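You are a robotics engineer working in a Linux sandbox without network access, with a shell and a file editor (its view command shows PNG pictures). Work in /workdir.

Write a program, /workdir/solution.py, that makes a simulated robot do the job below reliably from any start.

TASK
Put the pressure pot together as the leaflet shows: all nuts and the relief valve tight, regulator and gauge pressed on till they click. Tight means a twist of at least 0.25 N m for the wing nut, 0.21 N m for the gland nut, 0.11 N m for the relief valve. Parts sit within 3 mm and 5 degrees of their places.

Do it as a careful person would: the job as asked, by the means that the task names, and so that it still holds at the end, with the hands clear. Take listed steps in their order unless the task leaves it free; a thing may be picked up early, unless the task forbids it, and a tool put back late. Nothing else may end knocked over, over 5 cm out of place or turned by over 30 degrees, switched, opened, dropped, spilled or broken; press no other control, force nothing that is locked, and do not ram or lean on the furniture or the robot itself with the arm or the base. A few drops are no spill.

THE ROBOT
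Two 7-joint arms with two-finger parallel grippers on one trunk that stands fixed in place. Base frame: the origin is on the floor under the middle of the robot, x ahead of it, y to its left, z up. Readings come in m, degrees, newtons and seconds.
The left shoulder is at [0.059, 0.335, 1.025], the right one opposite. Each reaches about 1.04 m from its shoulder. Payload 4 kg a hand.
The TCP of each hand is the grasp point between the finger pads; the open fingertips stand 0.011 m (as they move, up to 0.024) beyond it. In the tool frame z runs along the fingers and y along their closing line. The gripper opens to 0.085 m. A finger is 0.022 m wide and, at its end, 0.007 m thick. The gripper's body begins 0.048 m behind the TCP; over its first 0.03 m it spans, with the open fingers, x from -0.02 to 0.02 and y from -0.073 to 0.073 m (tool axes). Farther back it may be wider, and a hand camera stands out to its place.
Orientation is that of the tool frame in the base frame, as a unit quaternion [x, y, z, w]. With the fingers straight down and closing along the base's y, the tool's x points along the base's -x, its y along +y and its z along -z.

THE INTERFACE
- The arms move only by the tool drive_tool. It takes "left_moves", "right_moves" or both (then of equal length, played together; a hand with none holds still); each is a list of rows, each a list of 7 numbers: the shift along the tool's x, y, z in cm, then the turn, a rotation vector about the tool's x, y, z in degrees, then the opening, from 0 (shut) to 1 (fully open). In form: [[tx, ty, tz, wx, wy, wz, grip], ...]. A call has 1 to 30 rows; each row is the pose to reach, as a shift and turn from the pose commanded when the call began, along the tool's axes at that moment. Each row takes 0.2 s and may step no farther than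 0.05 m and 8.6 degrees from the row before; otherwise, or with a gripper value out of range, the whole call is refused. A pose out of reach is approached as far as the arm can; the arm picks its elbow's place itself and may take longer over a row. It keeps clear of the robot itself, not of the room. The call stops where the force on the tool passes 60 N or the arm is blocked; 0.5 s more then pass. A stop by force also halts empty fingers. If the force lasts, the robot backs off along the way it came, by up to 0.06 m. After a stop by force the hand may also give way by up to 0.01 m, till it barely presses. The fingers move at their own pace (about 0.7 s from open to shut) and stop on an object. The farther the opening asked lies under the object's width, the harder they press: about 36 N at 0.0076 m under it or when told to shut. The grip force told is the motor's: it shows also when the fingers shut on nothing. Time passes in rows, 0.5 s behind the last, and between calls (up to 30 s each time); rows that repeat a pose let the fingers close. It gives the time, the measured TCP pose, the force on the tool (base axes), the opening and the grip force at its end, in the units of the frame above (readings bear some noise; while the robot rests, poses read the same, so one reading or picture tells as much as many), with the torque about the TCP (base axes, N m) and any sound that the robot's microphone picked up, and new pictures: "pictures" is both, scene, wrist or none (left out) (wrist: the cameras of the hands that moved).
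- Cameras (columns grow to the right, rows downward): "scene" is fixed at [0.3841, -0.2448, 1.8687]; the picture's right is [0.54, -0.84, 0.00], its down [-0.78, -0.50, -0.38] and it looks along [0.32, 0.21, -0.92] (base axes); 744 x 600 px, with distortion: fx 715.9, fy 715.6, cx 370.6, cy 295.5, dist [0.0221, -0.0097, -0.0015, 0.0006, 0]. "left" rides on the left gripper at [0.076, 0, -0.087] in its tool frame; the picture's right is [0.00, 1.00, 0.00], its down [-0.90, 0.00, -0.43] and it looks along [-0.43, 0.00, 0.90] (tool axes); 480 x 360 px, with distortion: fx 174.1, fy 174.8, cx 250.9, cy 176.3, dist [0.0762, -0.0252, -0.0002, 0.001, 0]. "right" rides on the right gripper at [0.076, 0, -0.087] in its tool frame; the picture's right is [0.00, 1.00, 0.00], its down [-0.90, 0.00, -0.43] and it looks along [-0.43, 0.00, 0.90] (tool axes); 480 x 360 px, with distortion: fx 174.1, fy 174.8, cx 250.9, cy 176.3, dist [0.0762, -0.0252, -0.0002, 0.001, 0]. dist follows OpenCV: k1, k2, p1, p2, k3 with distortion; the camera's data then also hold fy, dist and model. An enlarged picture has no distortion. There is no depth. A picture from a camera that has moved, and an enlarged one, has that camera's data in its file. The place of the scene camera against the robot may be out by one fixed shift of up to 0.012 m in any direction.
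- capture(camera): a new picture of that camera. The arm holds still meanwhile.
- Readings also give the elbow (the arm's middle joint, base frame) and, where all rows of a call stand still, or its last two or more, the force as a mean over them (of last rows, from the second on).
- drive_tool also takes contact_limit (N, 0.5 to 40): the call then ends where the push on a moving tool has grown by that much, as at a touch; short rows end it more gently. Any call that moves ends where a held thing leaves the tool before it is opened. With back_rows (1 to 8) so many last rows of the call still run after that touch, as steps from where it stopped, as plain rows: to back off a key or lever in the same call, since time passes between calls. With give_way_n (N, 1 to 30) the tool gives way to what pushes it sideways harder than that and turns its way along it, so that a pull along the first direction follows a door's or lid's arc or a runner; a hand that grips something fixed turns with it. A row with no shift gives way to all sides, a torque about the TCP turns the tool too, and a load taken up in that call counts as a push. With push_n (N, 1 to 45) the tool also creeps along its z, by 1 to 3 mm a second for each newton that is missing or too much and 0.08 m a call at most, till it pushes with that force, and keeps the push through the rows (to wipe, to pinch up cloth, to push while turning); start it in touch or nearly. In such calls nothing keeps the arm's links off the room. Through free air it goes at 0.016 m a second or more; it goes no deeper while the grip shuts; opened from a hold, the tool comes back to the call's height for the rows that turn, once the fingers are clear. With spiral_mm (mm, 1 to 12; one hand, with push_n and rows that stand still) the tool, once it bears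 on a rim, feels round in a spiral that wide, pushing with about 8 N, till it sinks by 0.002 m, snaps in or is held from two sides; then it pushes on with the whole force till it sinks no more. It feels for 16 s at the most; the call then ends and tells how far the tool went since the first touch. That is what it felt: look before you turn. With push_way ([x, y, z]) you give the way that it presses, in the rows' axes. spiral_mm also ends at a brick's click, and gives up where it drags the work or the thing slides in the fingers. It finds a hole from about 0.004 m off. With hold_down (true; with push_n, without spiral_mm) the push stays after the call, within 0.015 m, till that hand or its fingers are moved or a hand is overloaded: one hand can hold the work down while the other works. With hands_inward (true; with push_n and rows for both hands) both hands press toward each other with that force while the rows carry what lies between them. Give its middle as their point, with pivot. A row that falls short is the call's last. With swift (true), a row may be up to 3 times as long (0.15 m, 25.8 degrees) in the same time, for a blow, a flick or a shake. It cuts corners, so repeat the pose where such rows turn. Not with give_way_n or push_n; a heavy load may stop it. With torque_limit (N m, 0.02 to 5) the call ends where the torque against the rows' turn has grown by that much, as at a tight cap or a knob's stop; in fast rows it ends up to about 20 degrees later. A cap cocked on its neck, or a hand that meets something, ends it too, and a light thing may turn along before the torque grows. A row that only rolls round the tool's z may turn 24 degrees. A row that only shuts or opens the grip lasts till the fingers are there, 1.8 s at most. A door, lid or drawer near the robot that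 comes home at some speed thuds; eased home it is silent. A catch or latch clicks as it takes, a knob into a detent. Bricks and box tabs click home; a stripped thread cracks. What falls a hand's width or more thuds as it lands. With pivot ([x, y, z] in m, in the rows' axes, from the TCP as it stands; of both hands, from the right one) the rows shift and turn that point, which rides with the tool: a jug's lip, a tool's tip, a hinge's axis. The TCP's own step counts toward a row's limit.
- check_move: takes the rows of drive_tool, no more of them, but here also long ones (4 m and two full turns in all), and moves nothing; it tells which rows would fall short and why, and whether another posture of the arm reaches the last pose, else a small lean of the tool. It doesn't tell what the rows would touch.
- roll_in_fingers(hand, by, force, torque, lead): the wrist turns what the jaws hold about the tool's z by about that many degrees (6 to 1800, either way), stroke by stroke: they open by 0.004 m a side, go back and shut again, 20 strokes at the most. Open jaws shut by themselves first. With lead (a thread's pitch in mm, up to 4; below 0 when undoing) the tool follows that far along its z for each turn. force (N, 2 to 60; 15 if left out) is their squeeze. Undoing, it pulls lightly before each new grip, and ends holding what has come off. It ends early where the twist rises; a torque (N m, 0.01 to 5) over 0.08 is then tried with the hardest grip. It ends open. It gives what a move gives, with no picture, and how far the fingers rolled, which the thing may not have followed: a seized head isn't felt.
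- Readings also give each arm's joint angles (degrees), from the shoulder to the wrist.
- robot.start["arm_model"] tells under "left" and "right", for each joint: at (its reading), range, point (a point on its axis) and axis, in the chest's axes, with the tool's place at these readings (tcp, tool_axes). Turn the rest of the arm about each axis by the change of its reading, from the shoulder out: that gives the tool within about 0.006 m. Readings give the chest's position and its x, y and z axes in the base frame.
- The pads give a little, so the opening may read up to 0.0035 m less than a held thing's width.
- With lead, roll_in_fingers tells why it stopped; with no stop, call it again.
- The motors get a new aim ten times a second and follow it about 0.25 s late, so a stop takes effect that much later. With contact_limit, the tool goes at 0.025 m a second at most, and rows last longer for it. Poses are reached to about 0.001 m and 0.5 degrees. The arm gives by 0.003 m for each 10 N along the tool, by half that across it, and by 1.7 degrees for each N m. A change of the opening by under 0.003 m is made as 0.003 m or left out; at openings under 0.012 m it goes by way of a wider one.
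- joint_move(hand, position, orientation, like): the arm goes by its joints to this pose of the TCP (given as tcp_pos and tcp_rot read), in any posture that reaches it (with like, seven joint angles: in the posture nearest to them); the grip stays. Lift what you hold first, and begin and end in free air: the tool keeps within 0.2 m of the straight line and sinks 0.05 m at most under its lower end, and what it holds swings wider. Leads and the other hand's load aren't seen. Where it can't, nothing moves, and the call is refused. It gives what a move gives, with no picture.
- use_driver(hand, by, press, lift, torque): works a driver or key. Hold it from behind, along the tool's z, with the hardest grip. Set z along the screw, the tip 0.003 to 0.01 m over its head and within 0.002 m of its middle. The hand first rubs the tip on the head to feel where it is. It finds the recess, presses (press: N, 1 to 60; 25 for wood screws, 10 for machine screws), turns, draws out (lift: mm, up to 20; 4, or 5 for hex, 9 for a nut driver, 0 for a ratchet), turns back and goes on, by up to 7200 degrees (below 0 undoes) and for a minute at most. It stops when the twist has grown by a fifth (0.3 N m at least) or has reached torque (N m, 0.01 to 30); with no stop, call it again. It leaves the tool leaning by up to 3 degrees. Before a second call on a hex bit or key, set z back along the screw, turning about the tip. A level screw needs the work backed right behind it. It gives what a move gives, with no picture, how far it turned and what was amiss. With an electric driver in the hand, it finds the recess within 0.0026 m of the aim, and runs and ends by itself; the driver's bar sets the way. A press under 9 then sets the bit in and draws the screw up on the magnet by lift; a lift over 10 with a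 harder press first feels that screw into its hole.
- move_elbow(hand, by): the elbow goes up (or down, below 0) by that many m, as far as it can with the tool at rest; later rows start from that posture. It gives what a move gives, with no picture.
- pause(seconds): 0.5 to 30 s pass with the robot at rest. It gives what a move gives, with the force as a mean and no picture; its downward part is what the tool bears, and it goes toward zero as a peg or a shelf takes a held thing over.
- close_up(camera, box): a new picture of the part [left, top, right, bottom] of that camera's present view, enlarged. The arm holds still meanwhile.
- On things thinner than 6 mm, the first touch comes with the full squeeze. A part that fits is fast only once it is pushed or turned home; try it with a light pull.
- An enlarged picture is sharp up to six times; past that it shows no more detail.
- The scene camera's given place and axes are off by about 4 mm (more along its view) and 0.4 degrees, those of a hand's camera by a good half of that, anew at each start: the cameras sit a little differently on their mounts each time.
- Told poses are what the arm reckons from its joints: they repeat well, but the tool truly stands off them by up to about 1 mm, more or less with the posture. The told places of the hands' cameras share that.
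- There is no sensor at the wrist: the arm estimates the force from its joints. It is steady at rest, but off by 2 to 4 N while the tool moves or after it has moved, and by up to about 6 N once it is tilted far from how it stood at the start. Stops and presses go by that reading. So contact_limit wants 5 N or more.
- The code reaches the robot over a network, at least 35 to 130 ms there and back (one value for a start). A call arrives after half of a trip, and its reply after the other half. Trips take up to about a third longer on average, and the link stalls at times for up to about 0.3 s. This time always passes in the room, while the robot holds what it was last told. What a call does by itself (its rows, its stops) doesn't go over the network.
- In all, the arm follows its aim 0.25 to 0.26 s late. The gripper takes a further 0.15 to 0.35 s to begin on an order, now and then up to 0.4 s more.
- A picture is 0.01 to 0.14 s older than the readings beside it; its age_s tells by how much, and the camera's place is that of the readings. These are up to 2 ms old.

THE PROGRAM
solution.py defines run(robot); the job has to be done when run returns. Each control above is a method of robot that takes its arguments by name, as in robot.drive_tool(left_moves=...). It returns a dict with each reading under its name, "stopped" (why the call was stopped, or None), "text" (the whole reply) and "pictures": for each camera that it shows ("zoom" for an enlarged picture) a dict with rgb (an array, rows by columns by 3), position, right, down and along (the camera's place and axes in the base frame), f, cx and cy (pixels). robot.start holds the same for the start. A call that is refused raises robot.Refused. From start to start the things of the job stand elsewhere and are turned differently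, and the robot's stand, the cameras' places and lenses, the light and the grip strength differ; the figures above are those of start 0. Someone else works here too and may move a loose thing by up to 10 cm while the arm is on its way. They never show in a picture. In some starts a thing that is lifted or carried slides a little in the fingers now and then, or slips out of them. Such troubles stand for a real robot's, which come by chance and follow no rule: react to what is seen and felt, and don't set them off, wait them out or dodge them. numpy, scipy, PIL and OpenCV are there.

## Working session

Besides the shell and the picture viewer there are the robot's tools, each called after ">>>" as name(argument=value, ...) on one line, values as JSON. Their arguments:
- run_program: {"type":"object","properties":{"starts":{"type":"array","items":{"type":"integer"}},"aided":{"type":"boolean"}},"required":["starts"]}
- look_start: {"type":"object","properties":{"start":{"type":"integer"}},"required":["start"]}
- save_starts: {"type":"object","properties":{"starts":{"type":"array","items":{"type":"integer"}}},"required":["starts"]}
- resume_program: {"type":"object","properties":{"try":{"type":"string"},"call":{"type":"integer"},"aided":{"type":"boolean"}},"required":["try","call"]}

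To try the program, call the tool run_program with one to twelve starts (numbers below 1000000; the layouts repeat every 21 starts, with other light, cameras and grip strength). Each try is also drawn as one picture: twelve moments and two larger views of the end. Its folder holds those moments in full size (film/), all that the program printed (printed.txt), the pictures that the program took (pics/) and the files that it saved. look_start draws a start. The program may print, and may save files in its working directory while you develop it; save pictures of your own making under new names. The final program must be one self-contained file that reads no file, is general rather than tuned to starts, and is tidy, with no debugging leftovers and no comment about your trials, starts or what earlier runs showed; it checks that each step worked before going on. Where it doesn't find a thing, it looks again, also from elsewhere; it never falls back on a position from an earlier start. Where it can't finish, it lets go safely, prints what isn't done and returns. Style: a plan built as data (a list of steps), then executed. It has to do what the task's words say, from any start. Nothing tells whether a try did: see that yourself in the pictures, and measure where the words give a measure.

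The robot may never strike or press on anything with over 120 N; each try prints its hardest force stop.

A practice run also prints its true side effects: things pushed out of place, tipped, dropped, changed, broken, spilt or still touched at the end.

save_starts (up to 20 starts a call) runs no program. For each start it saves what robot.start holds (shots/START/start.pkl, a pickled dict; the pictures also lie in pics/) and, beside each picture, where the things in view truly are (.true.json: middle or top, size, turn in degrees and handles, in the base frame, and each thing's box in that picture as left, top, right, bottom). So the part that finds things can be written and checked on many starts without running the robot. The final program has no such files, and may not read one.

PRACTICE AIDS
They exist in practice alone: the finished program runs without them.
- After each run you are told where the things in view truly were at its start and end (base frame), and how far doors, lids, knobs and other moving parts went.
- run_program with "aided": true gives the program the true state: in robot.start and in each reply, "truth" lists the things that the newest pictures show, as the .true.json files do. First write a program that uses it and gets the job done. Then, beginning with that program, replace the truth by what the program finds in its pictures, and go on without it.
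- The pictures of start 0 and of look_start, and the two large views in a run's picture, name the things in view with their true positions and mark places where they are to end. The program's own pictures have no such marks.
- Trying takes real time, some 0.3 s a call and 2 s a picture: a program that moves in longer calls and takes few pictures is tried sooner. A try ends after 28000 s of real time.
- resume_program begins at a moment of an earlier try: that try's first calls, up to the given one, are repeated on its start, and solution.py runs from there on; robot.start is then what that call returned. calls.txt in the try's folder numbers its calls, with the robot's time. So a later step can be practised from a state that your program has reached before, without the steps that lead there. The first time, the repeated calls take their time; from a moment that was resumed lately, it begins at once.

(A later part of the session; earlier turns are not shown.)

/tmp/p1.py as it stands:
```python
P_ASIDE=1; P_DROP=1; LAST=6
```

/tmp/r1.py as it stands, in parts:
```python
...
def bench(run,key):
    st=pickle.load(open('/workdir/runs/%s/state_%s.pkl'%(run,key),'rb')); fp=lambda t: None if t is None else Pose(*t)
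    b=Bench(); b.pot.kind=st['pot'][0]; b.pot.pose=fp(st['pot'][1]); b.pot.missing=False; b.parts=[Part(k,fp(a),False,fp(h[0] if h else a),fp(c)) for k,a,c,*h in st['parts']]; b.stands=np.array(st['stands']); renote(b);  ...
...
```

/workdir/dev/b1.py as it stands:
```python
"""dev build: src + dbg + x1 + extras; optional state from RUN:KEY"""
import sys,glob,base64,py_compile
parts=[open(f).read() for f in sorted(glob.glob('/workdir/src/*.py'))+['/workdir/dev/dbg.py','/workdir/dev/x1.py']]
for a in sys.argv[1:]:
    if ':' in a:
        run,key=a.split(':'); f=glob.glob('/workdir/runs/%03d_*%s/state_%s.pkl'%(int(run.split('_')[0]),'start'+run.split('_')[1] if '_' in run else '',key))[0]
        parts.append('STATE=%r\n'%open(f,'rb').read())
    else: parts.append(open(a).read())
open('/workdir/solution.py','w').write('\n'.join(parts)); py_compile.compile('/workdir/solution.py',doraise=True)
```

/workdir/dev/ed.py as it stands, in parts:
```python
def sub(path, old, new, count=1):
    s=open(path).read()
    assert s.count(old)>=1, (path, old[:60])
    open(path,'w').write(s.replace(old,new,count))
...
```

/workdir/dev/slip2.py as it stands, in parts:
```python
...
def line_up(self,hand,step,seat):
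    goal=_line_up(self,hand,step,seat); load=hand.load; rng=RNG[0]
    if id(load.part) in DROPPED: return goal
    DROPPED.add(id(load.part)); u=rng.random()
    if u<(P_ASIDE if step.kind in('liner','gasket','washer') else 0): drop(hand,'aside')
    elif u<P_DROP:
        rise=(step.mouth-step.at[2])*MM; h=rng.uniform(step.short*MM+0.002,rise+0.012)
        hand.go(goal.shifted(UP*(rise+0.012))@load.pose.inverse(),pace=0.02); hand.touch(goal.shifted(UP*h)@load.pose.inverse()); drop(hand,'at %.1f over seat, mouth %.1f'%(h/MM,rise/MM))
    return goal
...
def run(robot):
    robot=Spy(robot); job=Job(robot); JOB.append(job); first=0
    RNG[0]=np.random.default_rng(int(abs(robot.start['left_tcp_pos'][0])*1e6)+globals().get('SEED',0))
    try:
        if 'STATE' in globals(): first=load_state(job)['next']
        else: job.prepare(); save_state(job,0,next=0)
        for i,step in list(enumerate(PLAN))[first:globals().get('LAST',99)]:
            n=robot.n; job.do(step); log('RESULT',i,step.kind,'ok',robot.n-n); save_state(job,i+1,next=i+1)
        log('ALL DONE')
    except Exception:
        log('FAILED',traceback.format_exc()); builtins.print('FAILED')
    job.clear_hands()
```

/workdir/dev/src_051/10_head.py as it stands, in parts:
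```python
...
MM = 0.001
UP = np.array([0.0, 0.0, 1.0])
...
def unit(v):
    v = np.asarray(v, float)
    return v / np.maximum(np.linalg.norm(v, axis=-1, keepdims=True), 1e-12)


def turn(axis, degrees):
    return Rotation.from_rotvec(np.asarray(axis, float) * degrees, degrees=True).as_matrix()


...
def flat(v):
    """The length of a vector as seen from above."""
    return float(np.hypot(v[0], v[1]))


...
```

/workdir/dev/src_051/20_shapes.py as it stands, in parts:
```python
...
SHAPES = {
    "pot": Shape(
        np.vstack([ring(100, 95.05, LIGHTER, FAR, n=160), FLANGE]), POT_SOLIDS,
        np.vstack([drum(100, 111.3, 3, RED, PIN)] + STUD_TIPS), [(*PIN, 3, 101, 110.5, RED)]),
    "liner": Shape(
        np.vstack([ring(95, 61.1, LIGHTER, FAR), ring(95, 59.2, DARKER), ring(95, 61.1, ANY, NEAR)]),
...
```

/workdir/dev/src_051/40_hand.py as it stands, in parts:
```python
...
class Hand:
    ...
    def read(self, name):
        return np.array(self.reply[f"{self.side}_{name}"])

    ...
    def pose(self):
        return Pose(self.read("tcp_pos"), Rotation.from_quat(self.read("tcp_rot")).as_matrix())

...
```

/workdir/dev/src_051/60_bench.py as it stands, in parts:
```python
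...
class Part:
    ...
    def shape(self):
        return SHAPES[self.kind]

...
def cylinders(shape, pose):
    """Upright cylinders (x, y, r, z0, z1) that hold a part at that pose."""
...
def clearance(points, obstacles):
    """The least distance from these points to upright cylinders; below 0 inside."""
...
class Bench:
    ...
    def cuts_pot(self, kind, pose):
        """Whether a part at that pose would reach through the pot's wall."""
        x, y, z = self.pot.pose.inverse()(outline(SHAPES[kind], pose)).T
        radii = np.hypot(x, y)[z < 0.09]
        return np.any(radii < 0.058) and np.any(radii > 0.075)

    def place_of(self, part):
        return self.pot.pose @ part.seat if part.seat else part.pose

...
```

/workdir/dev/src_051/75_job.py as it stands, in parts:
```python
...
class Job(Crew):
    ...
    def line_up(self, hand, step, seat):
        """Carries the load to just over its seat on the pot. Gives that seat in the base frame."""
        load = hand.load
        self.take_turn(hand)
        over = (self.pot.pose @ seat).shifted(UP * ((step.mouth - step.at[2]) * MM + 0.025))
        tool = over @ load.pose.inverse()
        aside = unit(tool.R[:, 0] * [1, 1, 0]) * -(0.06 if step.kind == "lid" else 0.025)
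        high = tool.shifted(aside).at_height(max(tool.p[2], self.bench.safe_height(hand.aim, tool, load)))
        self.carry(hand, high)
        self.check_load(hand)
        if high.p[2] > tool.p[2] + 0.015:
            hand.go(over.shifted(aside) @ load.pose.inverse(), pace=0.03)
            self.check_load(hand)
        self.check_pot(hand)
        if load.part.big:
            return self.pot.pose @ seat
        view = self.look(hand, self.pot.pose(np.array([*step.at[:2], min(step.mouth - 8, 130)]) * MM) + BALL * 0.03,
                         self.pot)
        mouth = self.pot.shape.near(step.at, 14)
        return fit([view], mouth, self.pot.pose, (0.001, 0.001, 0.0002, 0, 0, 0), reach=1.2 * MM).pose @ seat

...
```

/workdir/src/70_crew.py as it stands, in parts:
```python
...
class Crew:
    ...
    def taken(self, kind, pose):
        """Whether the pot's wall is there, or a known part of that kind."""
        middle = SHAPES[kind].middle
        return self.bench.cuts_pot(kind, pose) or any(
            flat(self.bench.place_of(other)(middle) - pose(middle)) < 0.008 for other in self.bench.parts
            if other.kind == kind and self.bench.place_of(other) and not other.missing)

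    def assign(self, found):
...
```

>>> run_program(starts=[204,206,205,210,211,203], aided=true)

```text
start 204: the program ran to its end; ended at 818 s after 515 calls; force stops 0; side effects: none; picture: runs/051_start204/film.png
truly, at the start (base frame, m): pressure pot middle [0.68, -0.006, 0.803], turned -96.0 degrees; pot liner middle [0.746, -0.206, 0.787], turned -100.0 degrees; lid gasket middle [0.757, -0.421, 0.754], turned -120.0 degrees; pot lid middle [0.753, 0.296, 0.757], turned -83.0 degrees; pick-up tube middle [0.583, 0.384, 0.824], turned -96.0 degrees; clamp washer middle [0.54, -0.199, 0.758], turned -85.0 degrees; clamp washer middle [0.545, -0.264, 0.758], turned -85.0 degrees; clamp washer middle [0.55, -0.329, 0.758], turned -85.0 degrees; wing nut middle [0.595, -0.195, 0.758], turned -85.0 degrees; wing nut middle [0.6, -0.259, 0.758], turned -85.0 degrees; wing nut middle [0.605, -0.324, 0.758], turned -85.0 degrees; gland nut middle [0.576, 0.321, 0.756], turned -96.0 degrees; relief valve middle [0.571, 0.27, 0.766], turned -96.0 degrees; air regulator middle [0.565, 0.221, 0.777], turned -96.0 degrees; air gauge middle [0.558, 0.155, 0.766], turned -96.0 degrees; nut board middle [0.573, -0.262, 0.748], turned -85.0 degrees
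truly, at the end (base frame, m): pressure pot middle [0.577, -0.002, 0.803], turned -95.0 degrees; pot liner middle [0.577, -0.003, 0.792], turned -70.0 degrees; lid gasket middle [0.576, -0.002, 0.842], turned -100.0 degrees; pot lid middle [0.576, -0.002, 0.861], turned -95.0 degrees; pick-up tube middle [0.583, 0.384, 0.824], turned -96.0 degrees; clamp washer middle [0.659, -0.008, 0.852], turned -123.0 degrees; clamp washer middle [0.541, 0.073, 0.852], turned -2.0 degrees; clamp washer middle [0.529, -0.07, 0.852], turned -156.0 degrees; wing nut middle [0.595, -0.195, 0.758], turned -85.0 degrees; wing nut middle [0.6, -0.259, 0.758], turned -85.0 degrees; wing nut middle [0.605, -0.324, 0.758], turned -85.0 degrees; gland nut middle [0.576, 0.321, 0.756], turned -96.0 degrees; relief valve middle [0.571, 0.27, 0.766], turned -96.0 degrees; air regulator middle [0.565, 0.221, 0.777], turned -96.0 degrees; air gauge middle [0.558, 0.155, 0.766], turned -96.0 degrees; fittings block middle [0.57, 0.265, 0.762], turned -96.0 degrees
trouble: the liner slipped out of the fingers
trouble: the gasket slipped out of the fingers
trouble: the lid slipped out of the fingers
trouble: the washer slipped out of the fingers
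trouble: the washer slipped out of the fingers
trouble: the washer slipped out of the fingers

start 206: the program ran to its end; ended at 2778 s after 1243 calls; force stops 0; side effects: pp washer2 on the floor; picture: runs/051_start206/film.png
truly, at the start (base frame, m): pressure pot middle [0.764, 0.017, 0.803], turned -93.0 degrees; pot liner middle [0.869, -0.199, 0.787], turned -75.0 degrees; lid gasket middle [0.748, -0.393, 0.754], turned -87.0 degrees; pot lid middle [0.764, 0.289, 0.757], turned -104.0 degrees; pick-up tube middle [0.584, 0.376, 0.824], turned -90.0 degrees; clamp washer middle [0.543, -0.2, 0.758], turned -83.0 degrees; clamp washer middle [0.551, -0.264, 0.758], turned -83.0 degrees; clamp washer middle [0.56, -0.329, 0.758], turned -83.0 degrees; wing nut middle [0.598, -0.193, 0.758], turned -83.0 degrees; wing nut middle [0.606, -0.257, 0.758], turned -83.0 degrees; wing nut middle [0.614, -0.322, 0.758], turned -83.0 degrees; gland nut middle [0.583, 0.313, 0.756], turned -90.0 degrees; relief valve middle [0.583, 0.261, 0.766], turned -90.0 degrees; air regulator middle [0.583, 0.213, 0.777], turned -90.0 degrees; air gauge middle [0.583, 0.146, 0.766], turned -90.0 degrees; fittings block middle [0.583, 0.256, 0.762], turned -90.0 degrees
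truly, at the end (base frame, m): pressure pot middle [0.57, -0.004, 0.803], turned -99.0 degrees; pot liner middle [0.57, -0.003, 0.792], turned 33.0 degrees; lid gasket middle [0.57, -0.004, 0.842], turned -82.0 degrees; pot lid middle [0.57, -0.004, 0.861], turned -99.0 degrees; pick-up tube middle [0.584, 0.376, 0.824], turned -90.0 degrees; clamp washer middle [0.653, -0.016, 0.852], turned -130.0 degrees; clamp washer middle [0.54, 0.074, 0.852], turned -148.0 degrees; clamp washer middle [0.392, -0.207, 0.002], turned -41.0 degrees; wing nut middle [0.598, -0.193, 0.758], turned -83.0 degrees; wing nut middle [0.606, -0.257, 0.758], turned -83.0 degrees; wing nut middle [0.587, -0.31, 0.758], turned -84.0 degrees; gland nut middle [0.586, 0.317, 0.756], turned -90.0 degrees; relief valve middle [0.586, 0.283, 0.758], turned 53.0 degrees; air regulator middle [0.584, 0.213, 0.777], turned -92.0 degrees; air gauge middle [0.585, 0.146, 0.766], turned -94.0 degrees; fittings block middle [0.583, 0.256, 0.762], turned -90.0 degrees
trouble: the liner slipped out of the fingers
trouble: the gasket slipped out of the fingers
trouble: the lid slipped out of the fingers
trouble: the washer slipped out of the fingers
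trouble: the washer slipped out of the fingers
trouble: the washer slipped out of the fingers
trouble: the washer slipped out of the fingers
trouble: the fingers met something beside the washer
trouble: the fingers met something beside the washer
trouble: the fingers met something beside the washer
trouble: the fingers met something beside the washer
trouble: the fingers met something beside the washer
trouble: the fingers met something beside the washer
trouble: the washer isn't where it was
trouble: the fingers didn't close on the washer
trouble: the fingers didn't close on the washer
trouble: the fingers met something beside the washer
FAILED

start 205: the program ran to its end; ended at 2153 s after 997 calls; force stops 0; side effects: pp washer2 on the floor; picture: runs/051_start205/film.png
truly, at the start (base frame, m): pressure pot middle [0.714, -0.023, 0.803], turned -95.0 degrees; pot liner middle [0.743, -0.218, 0.787], turned -87.0 degrees; lid gasket middle [0.758, -0.423, 0.754], turned -73.0 degrees; pot lid middle [0.799, 0.267, 0.757], turned -91.0 degrees; pick-up tube middle [0.57, 0.37, 0.824], turned -81.0 degrees; clamp washer middle [0.559, -0.184, 0.758], turned -96.0 degrees; clamp washer middle [0.552, -0.249, 0.758], turned -96.0 degrees; clamp washer middle [0.545, -0.314, 0.758], turned -96.0 degrees; wing nut middle [0.614, -0.19, 0.758], turned -96.0 degrees; wing nut middle [0.606, -0.255, 0.758], turned -96.0 degrees; wing nut middle [0.599, -0.32, 0.758], turned -96.0 degrees; gland nut middle [0.581, 0.308, 0.756], turned -81.0 degrees; relief valve middle [0.589, 0.257, 0.766], turned -81.0 degrees; air regulator middle [0.597, 0.209, 0.777], turned -81.0 degrees; air gauge middle [0.607, 0.143, 0.766], turned -81.0 degrees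; fittings block middle [0.59, 0.252, 0.762], turned -81.0 degrees
truly, at the end (base frame, m): pressure pot middle [0.571, -0.001, 0.803], turned -96.0 degrees; pot liner middle [0.571, -0.002, 0.792], turned -17.0 degrees; lid gasket middle [0.57, -0.001, 0.842], turned -68.0 degrees; pot lid middle [0.57, -0.002, 0.861], turned -96.0 degrees; pick-up tube middle [0.57, 0.37, 0.824], turned -81.0 degrees; clamp washer middle [0.653, -0.01, 0.852], turned -96.0 degrees; clamp washer middle [0.537, 0.074, 0.852], turned 14.0 degrees; clamp washer middle [0.122, -0.502, 0.002], turned 72.0 degrees; wing nut middle [0.614, -0.19, 0.758], turned -96.0 degrees; wing nut middle [0.606, -0.255, 0.758], turned -96.0 degrees; wing nut middle [0.599, -0.32, 0.758], turned -96.0 degrees; gland nut middle [0.581, 0.308, 0.756], turned -81.0 degrees; relief valve middle [0.589, 0.257, 0.766], turned -81.0 degrees; air regulator middle [0.597, 0.209, 0.777], turned -81.0 degrees; air gauge middle [0.607, 0.143, 0.766], turned -81.0 degrees; fittings block middle [0.59, 0.252, 0.762], turned -81.0 degrees
trouble: the liner slipped out of the fingers
trouble: the gasket slipped out of the fingers
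trouble: the lid slipped out of the fingers
trouble: the washer slipped out of the fingers
trouble: the washer slid in the fingers
trouble: the washer slipped out of the fingers
trouble: the washer slipped out of the fingers
trouble: the washer slipped out of the fingers
trouble: can't find the washer
trouble: can't find the washer
FAILED

start 210: the program ran to its end; ended at 1079 s after 628 calls; force stops 0; side effects: none; picture: runs/051_start210/film.png
truly, at the start (base frame, m): pressure pot middle [0.706, -0.014, 0.803], turned -100.0 degrees; pot liner middle [0.755, -0.214, 0.787], turned -103.0 degrees; lid gasket middle [0.812, -0.411, 0.754], turned -69.0 degrees; pot lid middle [0.787, 0.264, 0.757], turned -114.0 degrees; pick-up tube middle [0.569, 0.38, 0.824], turned -90.0 degrees; clamp washer middle [0.554, -0.224, 0.758], turned -83.0 degrees; clamp washer middle [0.561, -0.289, 0.758], turned -83.0 degrees; clamp washer middle [0.568, -0.354, 0.758], turned -83.0 degrees; wing nut middle [0.608, -0.218, 0.758], turned -83.0 degrees; wing nut middle [0.616, -0.283, 0.758], turned -83.0 degrees; wing nut middle [0.623, -0.347, 0.758], turned -83.0 degrees; gland nut middle [0.569, 0.317, 0.756], turned -90.0 degrees; relief valve middle [0.569, 0.265, 0.766], turned -90.0 degrees; air regulator middle [0.568, 0.217, 0.777], turned -90.0 degrees; air gauge middle [0.568, 0.15, 0.766], turned -90.0 degrees; nut board middle [0.589, -0.286, 0.748], turned -83.0 degrees
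truly, at the end (base frame, m): pressure pot middle [0.581, -0.002, 0.803], turned -100.0 degrees; pot liner middle [0.58, -0.002, 0.792], turned -76.0 degrees; lid gasket middle [0.58, -0.002, 0.842], turned -110.0 degrees; pot lid middle [0.581, -0.002, 0.861], turned -100.0 degrees; pick-up tube middle [0.569, 0.38, 0.824], turned -90.0 degrees; clamp washer middle [0.662, -0.016, 0.852], turned -99.0 degrees; clamp washer middle [0.552, 0.076, 0.852], turned -106.0 degrees; clamp washer middle [0.528, -0.066, 0.852], turned 48.0 degrees; wing nut middle [0.608, -0.218, 0.758], turned -83.0 degrees; wing nut middle [0.616, -0.283, 0.758], turned -83.0 degrees; wing nut middle [0.623, -0.347, 0.758], turned -83.0 degrees; gland nut middle [0.569, 0.317, 0.756], turned -90.0 degrees; relief valve middle [0.569, 0.265, 0.766], turned -90.0 degrees; air regulator middle [0.568, 0.217, 0.777], turned -90.0 degrees; air gauge middle [0.568, 0.15, 0.766], turned -90.0 degrees; fittings block middle [0.569, 0.26, 0.762], turned -90.0 degrees
trouble: the liner slipped out of the fingers
trouble: the liner slipped out of the fingers
trouble: the gasket slipped out of the fingers
trouble: the lid slipped out of the fingers
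trouble: the washer slipped out of the fingers
trouble: the washer slipped out of the fingers
trouble: the washer slipped out of the fingers
trouble: the fingers didn't close on the washer
trouble: the washer slipped out of the fingers
trouble: the fingers didn't close on the washer

start 211: the program ran to its end; ended at 800 s after 522 calls; force stops 0; side effects: none; picture: runs/051_start211/film.png
truly, at the start (base frame, m): pressure pot middle [0.672, -0.01, 0.803], turned -75.0 degrees; pot liner middle [0.815, -0.222, 0.787], turned -91.0 degrees; lid gasket middle [0.789, -0.395, 0.754], turned -97.0 degrees; pot lid middle [0.779, 0.258, 0.757], turned -88.0 degrees; pick-up tube middle [0.626, 0.429, 0.824], turned -94.0 degrees; clamp washer middle [0.557, -0.217, 0.758], turned -80.0 degrees; clamp washer middle [0.569, -0.281, 0.758], turned -80.0 degrees; clamp washer middle [0.581, -0.345, 0.758], turned -80.0 degrees; wing nut middle [0.612, -0.207, 0.758], turned -80.0 degrees; wing nut middle [0.623, -0.271, 0.758], turned -80.0 degrees; wing nut middle [0.635, -0.335, 0.758], turned -80.0 degrees; gland nut middle [0.622, 0.366, 0.756], turned -94.0 degrees; relief valve middle [0.618, 0.314, 0.766], turned -94.0 degrees; air regulator middle [0.615, 0.266, 0.777], turned -94.0 degrees; air gauge middle [0.611, 0.199, 0.766], turned -94.0 degrees; nut board middle [0.597, -0.276, 0.748], turned -80.0 degrees
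truly, at the end (base frame, m): pressure pot middle [0.576, -0.02, 0.803], turned -76.0 degrees; pot liner middle [0.576, -0.021, 0.792], turned -26.0 degrees; lid gasket middle [0.575, -0.021, 0.842], turned -124.0 degrees; pot lid middle [0.576, -0.021, 0.861], turned -76.0 degrees; pick-up tube middle [0.626, 0.429, 0.824], turned -94.0 degrees; clamp washer middle [0.656, 0.0, 0.852], turned -105.0 degrees; clamp washer middle [0.518, 0.04, 0.852], turned -29.0 degrees; clamp washer middle [0.553, -0.1, 0.852], turned -104.0 degrees; wing nut middle [0.612, -0.207, 0.758], turned -80.0 degrees; wing nut middle [0.623, -0.271, 0.758], turned -80.0 degrees; wing nut middle [0.635, -0.335, 0.758], turned -80.0 degrees; gland nut middle [0.622, 0.366, 0.756], turned -94.0 degrees; relief valve middle [0.618, 0.314, 0.766], turned -94.0 degrees; air regulator middle [0.615, 0.266, 0.777], turned -94.0 degrees; air gauge middle [0.611, 0.199, 0.766], turned -94.0 degrees; fittings block middle [0.618, 0.309, 0.762], turned -94.0 degrees
trouble: the liner slipped out of the fingers
trouble: the gasket slipped out of the fingers
trouble: the lid slipped out of the fingers
trouble: the washer slipped out of the fingers
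trouble: the washer slipped out of the fingers
trouble: the washer slipped out of the fingers

start 203: the program ran to its end; ended at 3335 s after 1390 calls; force stops 0; side effects: pp washer2 on the floor; picture: runs/051_start203/film.png
truly, at the start (base frame, m): pressure pot middle [0.761, 0.02, 0.803], turned -77.0 degrees; pot liner middle [0.796, -0.203, 0.787], turned -115.0 degrees; lid gasket middle [0.761, -0.416, 0.754], turned -108.0 degrees; pot lid middle [0.766, 0.27, 0.757], turned -73.0 degrees; pick-up tube middle [0.587, 0.42, 0.824], turned -93.0 degrees; clamp washer middle [0.554, -0.191, 0.758], turned -94.0 degrees; clamp washer middle [0.549, -0.256, 0.758], turned -94.0 degrees; clamp washer middle [0.544, -0.321, 0.758], turned -94.0 degrees; wing nut middle [0.609, -0.196, 0.758], turned -94.0 degrees; wing nut middle [0.604, -0.26, 0.758], turned -94.0 degrees; wing nut middle [0.599, -0.325, 0.758], turned -94.0 degrees; gland nut middle [0.583, 0.357, 0.756], turned -93.0 degrees; relief valve middle [0.58, 0.305, 0.766], turned -93.0 degrees; air regulator middle [0.578, 0.256, 0.777], turned -93.0 degrees; air gauge middle [0.574, 0.19, 0.766], turned -93.0 degrees; fittings block middle [0.58, 0.3, 0.762], turned -93.0 degrees
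truly, at the end (base frame, m): pressure pot middle [0.572, -0.021, 0.803], turned -79.0 degrees; pot liner middle [0.571, -0.02, 0.792], turned -94.0 degrees; lid gasket middle [0.571, -0.021, 0.842], turned -96.0 degrees; pot lid middle [0.571, -0.021, 0.861], turned -79.0 degrees; pick-up tube middle [0.587, 0.42, 0.824], turned -93.0 degrees; clamp washer middle [0.653, -0.005, 0.852], turned -103.0 degrees; clamp washer middle [0.516, 0.041, 0.852], turned 22.0 degrees; clamp washer middle [0.453, -0.32, 0.002], turned -148.0 degrees; wing nut middle [0.609, -0.196, 0.758], turned -94.0 degrees; wing nut middle [0.604, -0.26, 0.758], turned -94.0 degrees; wing nut middle [0.599, -0.325, 0.758], turned -94.0 degrees; gland nut middle [0.583, 0.357, 0.756], turned -92.0 degrees; relief valve middle [0.58, 0.305, 0.766], turned -93.0 degrees; air regulator middle [0.577, 0.256, 0.777], turned -93.0 degrees; air gauge middle [0.574, 0.19, 0.766], turned -93.0 degrees; fittings block middle [0.58, 0.3, 0.762], turned -93.0 degrees
trouble: the liner slipped out of the fingers
trouble: the gasket slipped out of the fingers
trouble: the lid slipped out of the fingers
trouble: the washer slipped out of the fingers
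trouble: the washer slipped out of the fingers
trouble: the washer slipped out of the fingers
trouble: can't find the washer
trouble: there is no room to take the washer
trouble: the fingers met something beside the washer
trouble: there is no room to take the washer
trouble: the fingers met something beside the washer
trouble: the fingers didn't close on the washer
trouble: the fingers didn't close on the washer
trouble: the fingers met something beside the washer
trouble: the fingers didn't close on the washer
trouble: the fingers didn't close on the washer
trouble: can't find the washer
FAILED
```

```bash
cd /workdir && for s in 206 203 205; do echo "== $s"; L=$(grep -n "DROP washer" runs/051_start$s/log.txt | tail -1 | cut -d: -f1); tail -n +$L runs/051_start$s/log.txt | grep "DROP\|!!\|made out" | awk '/made out/{q=substr($4,2)+0; if(q<0.40) next} {print}' | cut -c1-130 | head -32; done; echo; grep -h "DROP washer" runs/051_*/log.txt; echo; for d in runs/045_* runs/046_*; do echo -n "$(basename $d): "; grep trouble $d/printed.txt | sed 's/trouble: the //' | tr '\n' ';'; echo; done
```

```text
== 206
DROP washer aside (500.2 -83.4 901.7) yaw 36.8 tilt 0.1
!! trouble: the washer slipped out of the fingers
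  made out washer q0.45 (585.2 262.0 749.3) yaw -156.5 tilt 23.3 TRUE-44.7-187.5+100.9 t0
!! trouble: the washer slipped out of the fingers
  made out washer q0.40 (586.9 303.5 756.7) yaw 85.6 tilt 45.6 TRUE-46.4-230.8+93.9 t0
  made out washer q0.50 (580.4 160.5 766.2) yaw -77.6 tilt 46.0 TRUE-40.8-85.1+84.4 t0
!! trouble: the fingers met something beside the washer
  made out washer q0.56 (581.0 160.3 766.1) yaw -75.8 tilt 44.3 TRUE-41.4-84.9+84.5 t0
!! trouble: the fingers met something beside the washer
  made out washer q0.50 (582.7 160.3 765.4) yaw -96.4 tilt 42.7 TRUE-42.7-85.0+85.1 t0
!! trouble: the fingers met something beside the washer
  made out washer q0.48 (584.9 160.5 766.0) yaw -93.1 tilt 45.3 TRUE-44.7-85.1+84.6 t0
!! trouble: the fingers met something beside the washer
  made out washer q0.48 (583.1 160.5 767.9) yaw -70.8 tilt 45.9 TRUE-43.3-85.0+82.7 t0
!! trouble: the fingers met something beside the washer
  made out washer q0.40 (584.1 157.5 764.5) yaw 0.1 tilt 8.0 TRUE-44.2-83.2+85.5 t0
  made out washer q0.87 (589.7 208.7 762.2) yaw -174.1 tilt 34.8 TRUE-48.6-134.3+88.1 t0
!! trouble: the fingers met something beside the washer
  made out washer q0.48 (582.9 320.1 756.6) yaw -0.1 tilt 0.0 TRUE-42.9-246.1+93.4 t0
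!! trouble: the washer isn't where it was
  made out washer q0.48 (585.8 320.9 754.7) yaw -0.0 tilt 0.0 TRUE-45.8-246.9+95.3 t0
!! trouble: the fingers didn't close on the washer
  made out washer q0.58 (585.7 321.4 753.9) yaw -77.1 tilt 14.9 TRUE-45.8-246.9+96.2 t0
!! trouble: the fingers didn't close on the washer
  made out washer q0.86 (578.0 208.9 761.7) yaw -18.1 tilt 35.2 TRUE-39.0-134.4+88.6 t0
!! trouble: the fingers met something beside the washer
== 203
DROP washer aside (523.3 -111.2 902.9) yaw 26.6 tilt 0.1
!! trouble: the washer slipped out of the fingers
!! trouble: can't find the washer
  made out washer q0.44 (487.3 -42.7 840.8) yaw -0.1 tilt 0.0 TRUE+28.7+83.7+9.2 t0
!! trouble: there is no room to take the washer
  made out washer q0.50 (486.6 -38.3 842.4) yaw 0.0 tilt 0.0 TRUE+29.4+79.3+7.6 t0
!! trouble: the fingers met something beside the washer
  made out washer q0.48 (486.0 -36.7 840.8) yaw -0.0 tilt 0.0 TRUE+30.0+77.7+9.2 t0
!! trouble: there is no room to take the washer
  made out washer q0.47 (486.0 -36.3 840.9) yaw -0.0 tilt 0.0 TRUE+30.0+77.3+9.1 t0
!! trouble: the fingers met something beside the washer
  made out washer q0.51 (581.7 367.0 754.3) yaw -75.6 tilt 44.4 TRUE-66.1-324.6+96.3 t0
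!! trouble: the fingers didn't close on the washer
  made out washer q0.58 (586.3 362.8 748.0) yaw -0.4 tilt 13.5 TRUE-70.1-321.4+102.0 t0
!! trouble: the fingers didn't close on the washer
  made out washer q0.50 (590.3 364.9 745.5) yaw -109.7 tilt 37.9 TRUE-73.6-322.9+104.9 t0
!! trouble: the fingers met something beside the washer
  made out washer q0.51 (589.2 362.9 751.6) yaw -1.1 tilt 16.5 TRUE-72.8-321.5+98.5 t0
!! trouble: the fingers didn't close on the washer
  made out washer q0.59 (575.8 256.8 762.3) yaw -74.4 tilt 42.9 TRUE-60.1-214.5+88.3 t0
!! trouble: the fingers didn't close on the washer
  made out washer q0.40 (582.1 367.4 755.2) yaw -74.7 tilt 40.9 TRUE-66.4-325.1+95.3 t0
  made out washer q0.42 (582.5 178.5 752.4) yaw 114.4 tilt 37.7 TRUE-66.1-138.7+98.0 t0
!! trouble: can't find the washer
== 205
DROP washer aside (498.5 -79.9 901.7) yaw 24.2 tilt 0.2
!! trouble: the washer slipped out of the fingers
!! trouble: can't find the washer
  made out washer q0.40 (589.8 256.9 749.8) yaw -128.8 tilt 19.6 TRUE-52.4-182.3+100.3 t0
!! trouble: can't find the washer

DROP washer aside (629.9 -15.9 902.1) yaw 11.2 tilt 0.2
DROP washer aside (497.8 23.9 902.2) yaw 26.5 tilt 0.3
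DROP washer aside (523.3 -111.2 902.9) yaw 26.6 tilt 0.1
DROP washer aside (636.9 -18.2 902.2) yaw 10.6 tilt 0.2
DROP washer aside (521.5 56.8 901.6) yaw 25.7 tilt 0.3
DROP washer aside (506.4 -81.1 901.5) yaw 25.4 tilt 0.2
DROP washer aside (629.4 -20.1 902.6) yaw 9.0 tilt 0.2
DROP washer aside (516.3 58.0 903.4) yaw 24.5 tilt 0.3
DROP washer aside (498.5 -79.9 901.7) yaw 24.2 tilt 0.2
DROP washer aside (629.1 -25.6 901.8) yaw 6.3 tilt 0.2
DROP washer aside (519.4 58.8 901.8) yaw 21.5 tilt 0.1
DROP washer aside (500.2 -83.4 901.7) yaw 36.8 tilt 0.1
DROP washer aside (642.9 -30.8 902.2) yaw 20.0 tilt 0.2
DROP washer aside (532.0 61.5 901.6) yaw 34.9 tilt 0.1
DROP washer aside (508.0 -81.0 902.4) yaw 35.3 tilt 0.1
DROP washer aside (634.3 -12.2 903.3) yaw 14.3 tilt 0.3
DROP washer aside (499.9 20.7 901.5) yaw 44.3 tilt 0.1
DROP washer aside (531.1 -112.8 902.6) yaw 29.3 tilt 0.1

045_start180: 
045_start181: 
045_start182: wing nut isn't where it was;
045_start183: 
045_start184: wing nut isn't where it was;gauge slid in the fingers;
045_start185: 
045_start186: washer slid in the fingers;
045_start187: 
045_start188: regulator slid in the fingers;
045_start189: washer slipped out of the fingers;
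045_start190: 
045_start191: gasket slipped out of the fingers;wing nut doesn't go on;
046_start192: liner slipped out of the fingers;trouble: there is no room to take the liner;fingers didn't close on the liner;trouble: can't find the liner;trouble: there is no room to take the liner;trouble: can't find the liner;
046_start193: 
046_start194: lid doesn't go on;
046_start195: gasket slipped out of the fingers;
046_start196: wing nut isn't where it was;trouble: there is no room to take the wing nut;
046_start197: 
046_start198: 
046_start199: 
046_start200: wing nut isn't where it was;
046_start201: liner isn't where it was;washer slid in the fingers;
046_start202: 
046_start203: 
```

```bash
cd /workdir && python3 - <<'E'
exec(open('dev/ed.py').read())
sub(C,'''        """Whether the pot's wall is there, or a known part of that kind."""
        middle = SHAPES[kind].middle
        return self.bench.cuts_pot(kind, pose) or any(
            flat(self.bench.place_of(other)(middle) - pose(middle)) < 0.008 for other in self.bench.parts
            if other.kind == kind and self.bench.place_of(other) and not other.missing)
''','''        """Whether the pot's wall is there, a known part of that kind, or the body of a loose one."""
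        middle = pose(SHAPES[kind].middle)
        known = [other for other in self.bench.parts if self.bench.place_of(other) and not other.missing]
        twins = [self.bench.place_of(other)(other.shape.middle) for other in known if other.kind == kind]
        bodies = [cylinders(other.shape, other.pose) for other in known if not other.seat and kind != "gasket"]
        return self.bench.cuts_pot(kind, pose) or any(flat(twin - middle) < 0.008 for twin in twins) \\
            or any(clearance(middle[None], body) < -3 * MM for body in bodies)
''')
sub(J,'''        aside = unit(tool.R[:, 0] * [1, 1, 0]) * -(0.06 if step.kind == "lid" else 0.025)
''','''        back = unit(tool.R[:, 0] * [1, 1, 0]) * -(0.06 if step.kind == "lid" else 0.025)
        aside = min((turn(UP, angle) @ back for angle in (0, 90, -90)),          # off the seat, but over the pot
                    key=lambda aside: max(flat(over.p + aside - self.pot.pose.p), 0.075))
''')
E
awk 'length>120 {print FILENAME": "FNR": "length}' src/*
sed -n '/^SHAPES/,/^FALLEN/p' src/20_shapes.py | grep -n "\[(0, 0" | cut -c1-150; grep -n "_PORT\|^STUDS" src/20_shapes.py | head -4
sed -i "s/u<(P_ASIDE if step.kind in('liner','gasket','washer') else 0)/u<(P_ASIDE if step.kind in globals().get('ASIDES',('liner','gasket','washer')) else 0)/; s/    if id(load.part) in DROPPED: return goal/    if id(load.part) in DROPPED or step.kind in globals().get('NODROP',()): return goal/" dev/slip2.py
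printf "P_ASIDE=1; P_DROP=1; LAST=9; ASIDES=('washer','wing nut'); NODROP=('liner','gasket','lid')\n" > /tmp/p1.py
python3 dev/b1.py /tmp/p1.py dev/slip2.py
```

```text
7:        [(0, 0, 60.5, 0, 95)], sketch=drum(0.5, 95, 60.9, LIGHTER)),
20:                   ring(3.4, 4.38, LIGHTER, NEAR)]), [(0, 0, 11, 0, 4)],
24:        [(0, 0, 8.5, 0, 10.4)] + [(0, y, 2.2, 4, 19) for y in (-17, -14, -11, 11, 14, 17)],
29:        [(0, 0, 5, 0, 122), (0, 0, 8.8, 122, 126), (0, 0, 6, 126, 150.5), (0, 0, 4.5, 150.5, 152)],
30:        flanks=[(0, 0, 6, 130, 149, ANY), (0, 0, 5, 3, 115, ANY)]),
33:                   ring(15.1, 15.3, BRASS, FAR), ring(0.6, 15.5, BRASS, NEAR)]), [(0, 0, 15.5, 0, 15.3)]),
37:        [(0, 0, 10, 0, 22), (0, 0, 7.5, 27, 34), (0, 0, 6, 22, 36)],
38:        flanks=[(0, 0, 10, 2, 21, BRASS), (0, 0, 7.5, 28, 33, RED)]),
42:        [(0, 0, 11, 0, 18), (0, 0, 15, 18, 39), (0, 0, 13.3, 39, 56), (0, 0, 11, 56, 58), (0, 23, 4, 24, 32)],
45:        [(0, 0, 14, 42, 54, BLUE), (0, 0, 15, 20, 37, DARKER)]),
48:        [(0, 0, 11, 0, 19), (0, 0, 20.5, 19, 36)],
85:STUDS = [tuple(toward(a)[:2] * 83) for a in (0, 120, -120)]
86:PIN, VALVE_PORT, REGULATOR_PORT, GAUGE_PORT = (-86.4, 0), (-45, 0), (24, 38), (24, -38)
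87:PORTS = {VALVE_PORT: (5, 23.5), REGULATOR_PORT: (5.7, 27), GAUGE_PORT: (4, 27)}      # radius and top
```

```bash
cd /workdir && sed -i "s/    robot=Spy(robot); job=Job(robot); JOB.append(job); first=0$/    robot=Spy(robot); robot.limit=globals().get('LIMIT',1e9); job=Job(robot); JOB.append(job); first=0/" dev/slip2.py && grep -c LIMIT dev/slip2.py
printf "P_ASIDE=1; P_DROP=1; LAST=9; LIMIT=1000; ASIDES=('washer','wing nut'); NODROP=('liner','gasket','lid')\n" > /tmp/p1.py
python3 dev/b1.py /tmp/p1.py dev/slip2.py
```

```text
1
```

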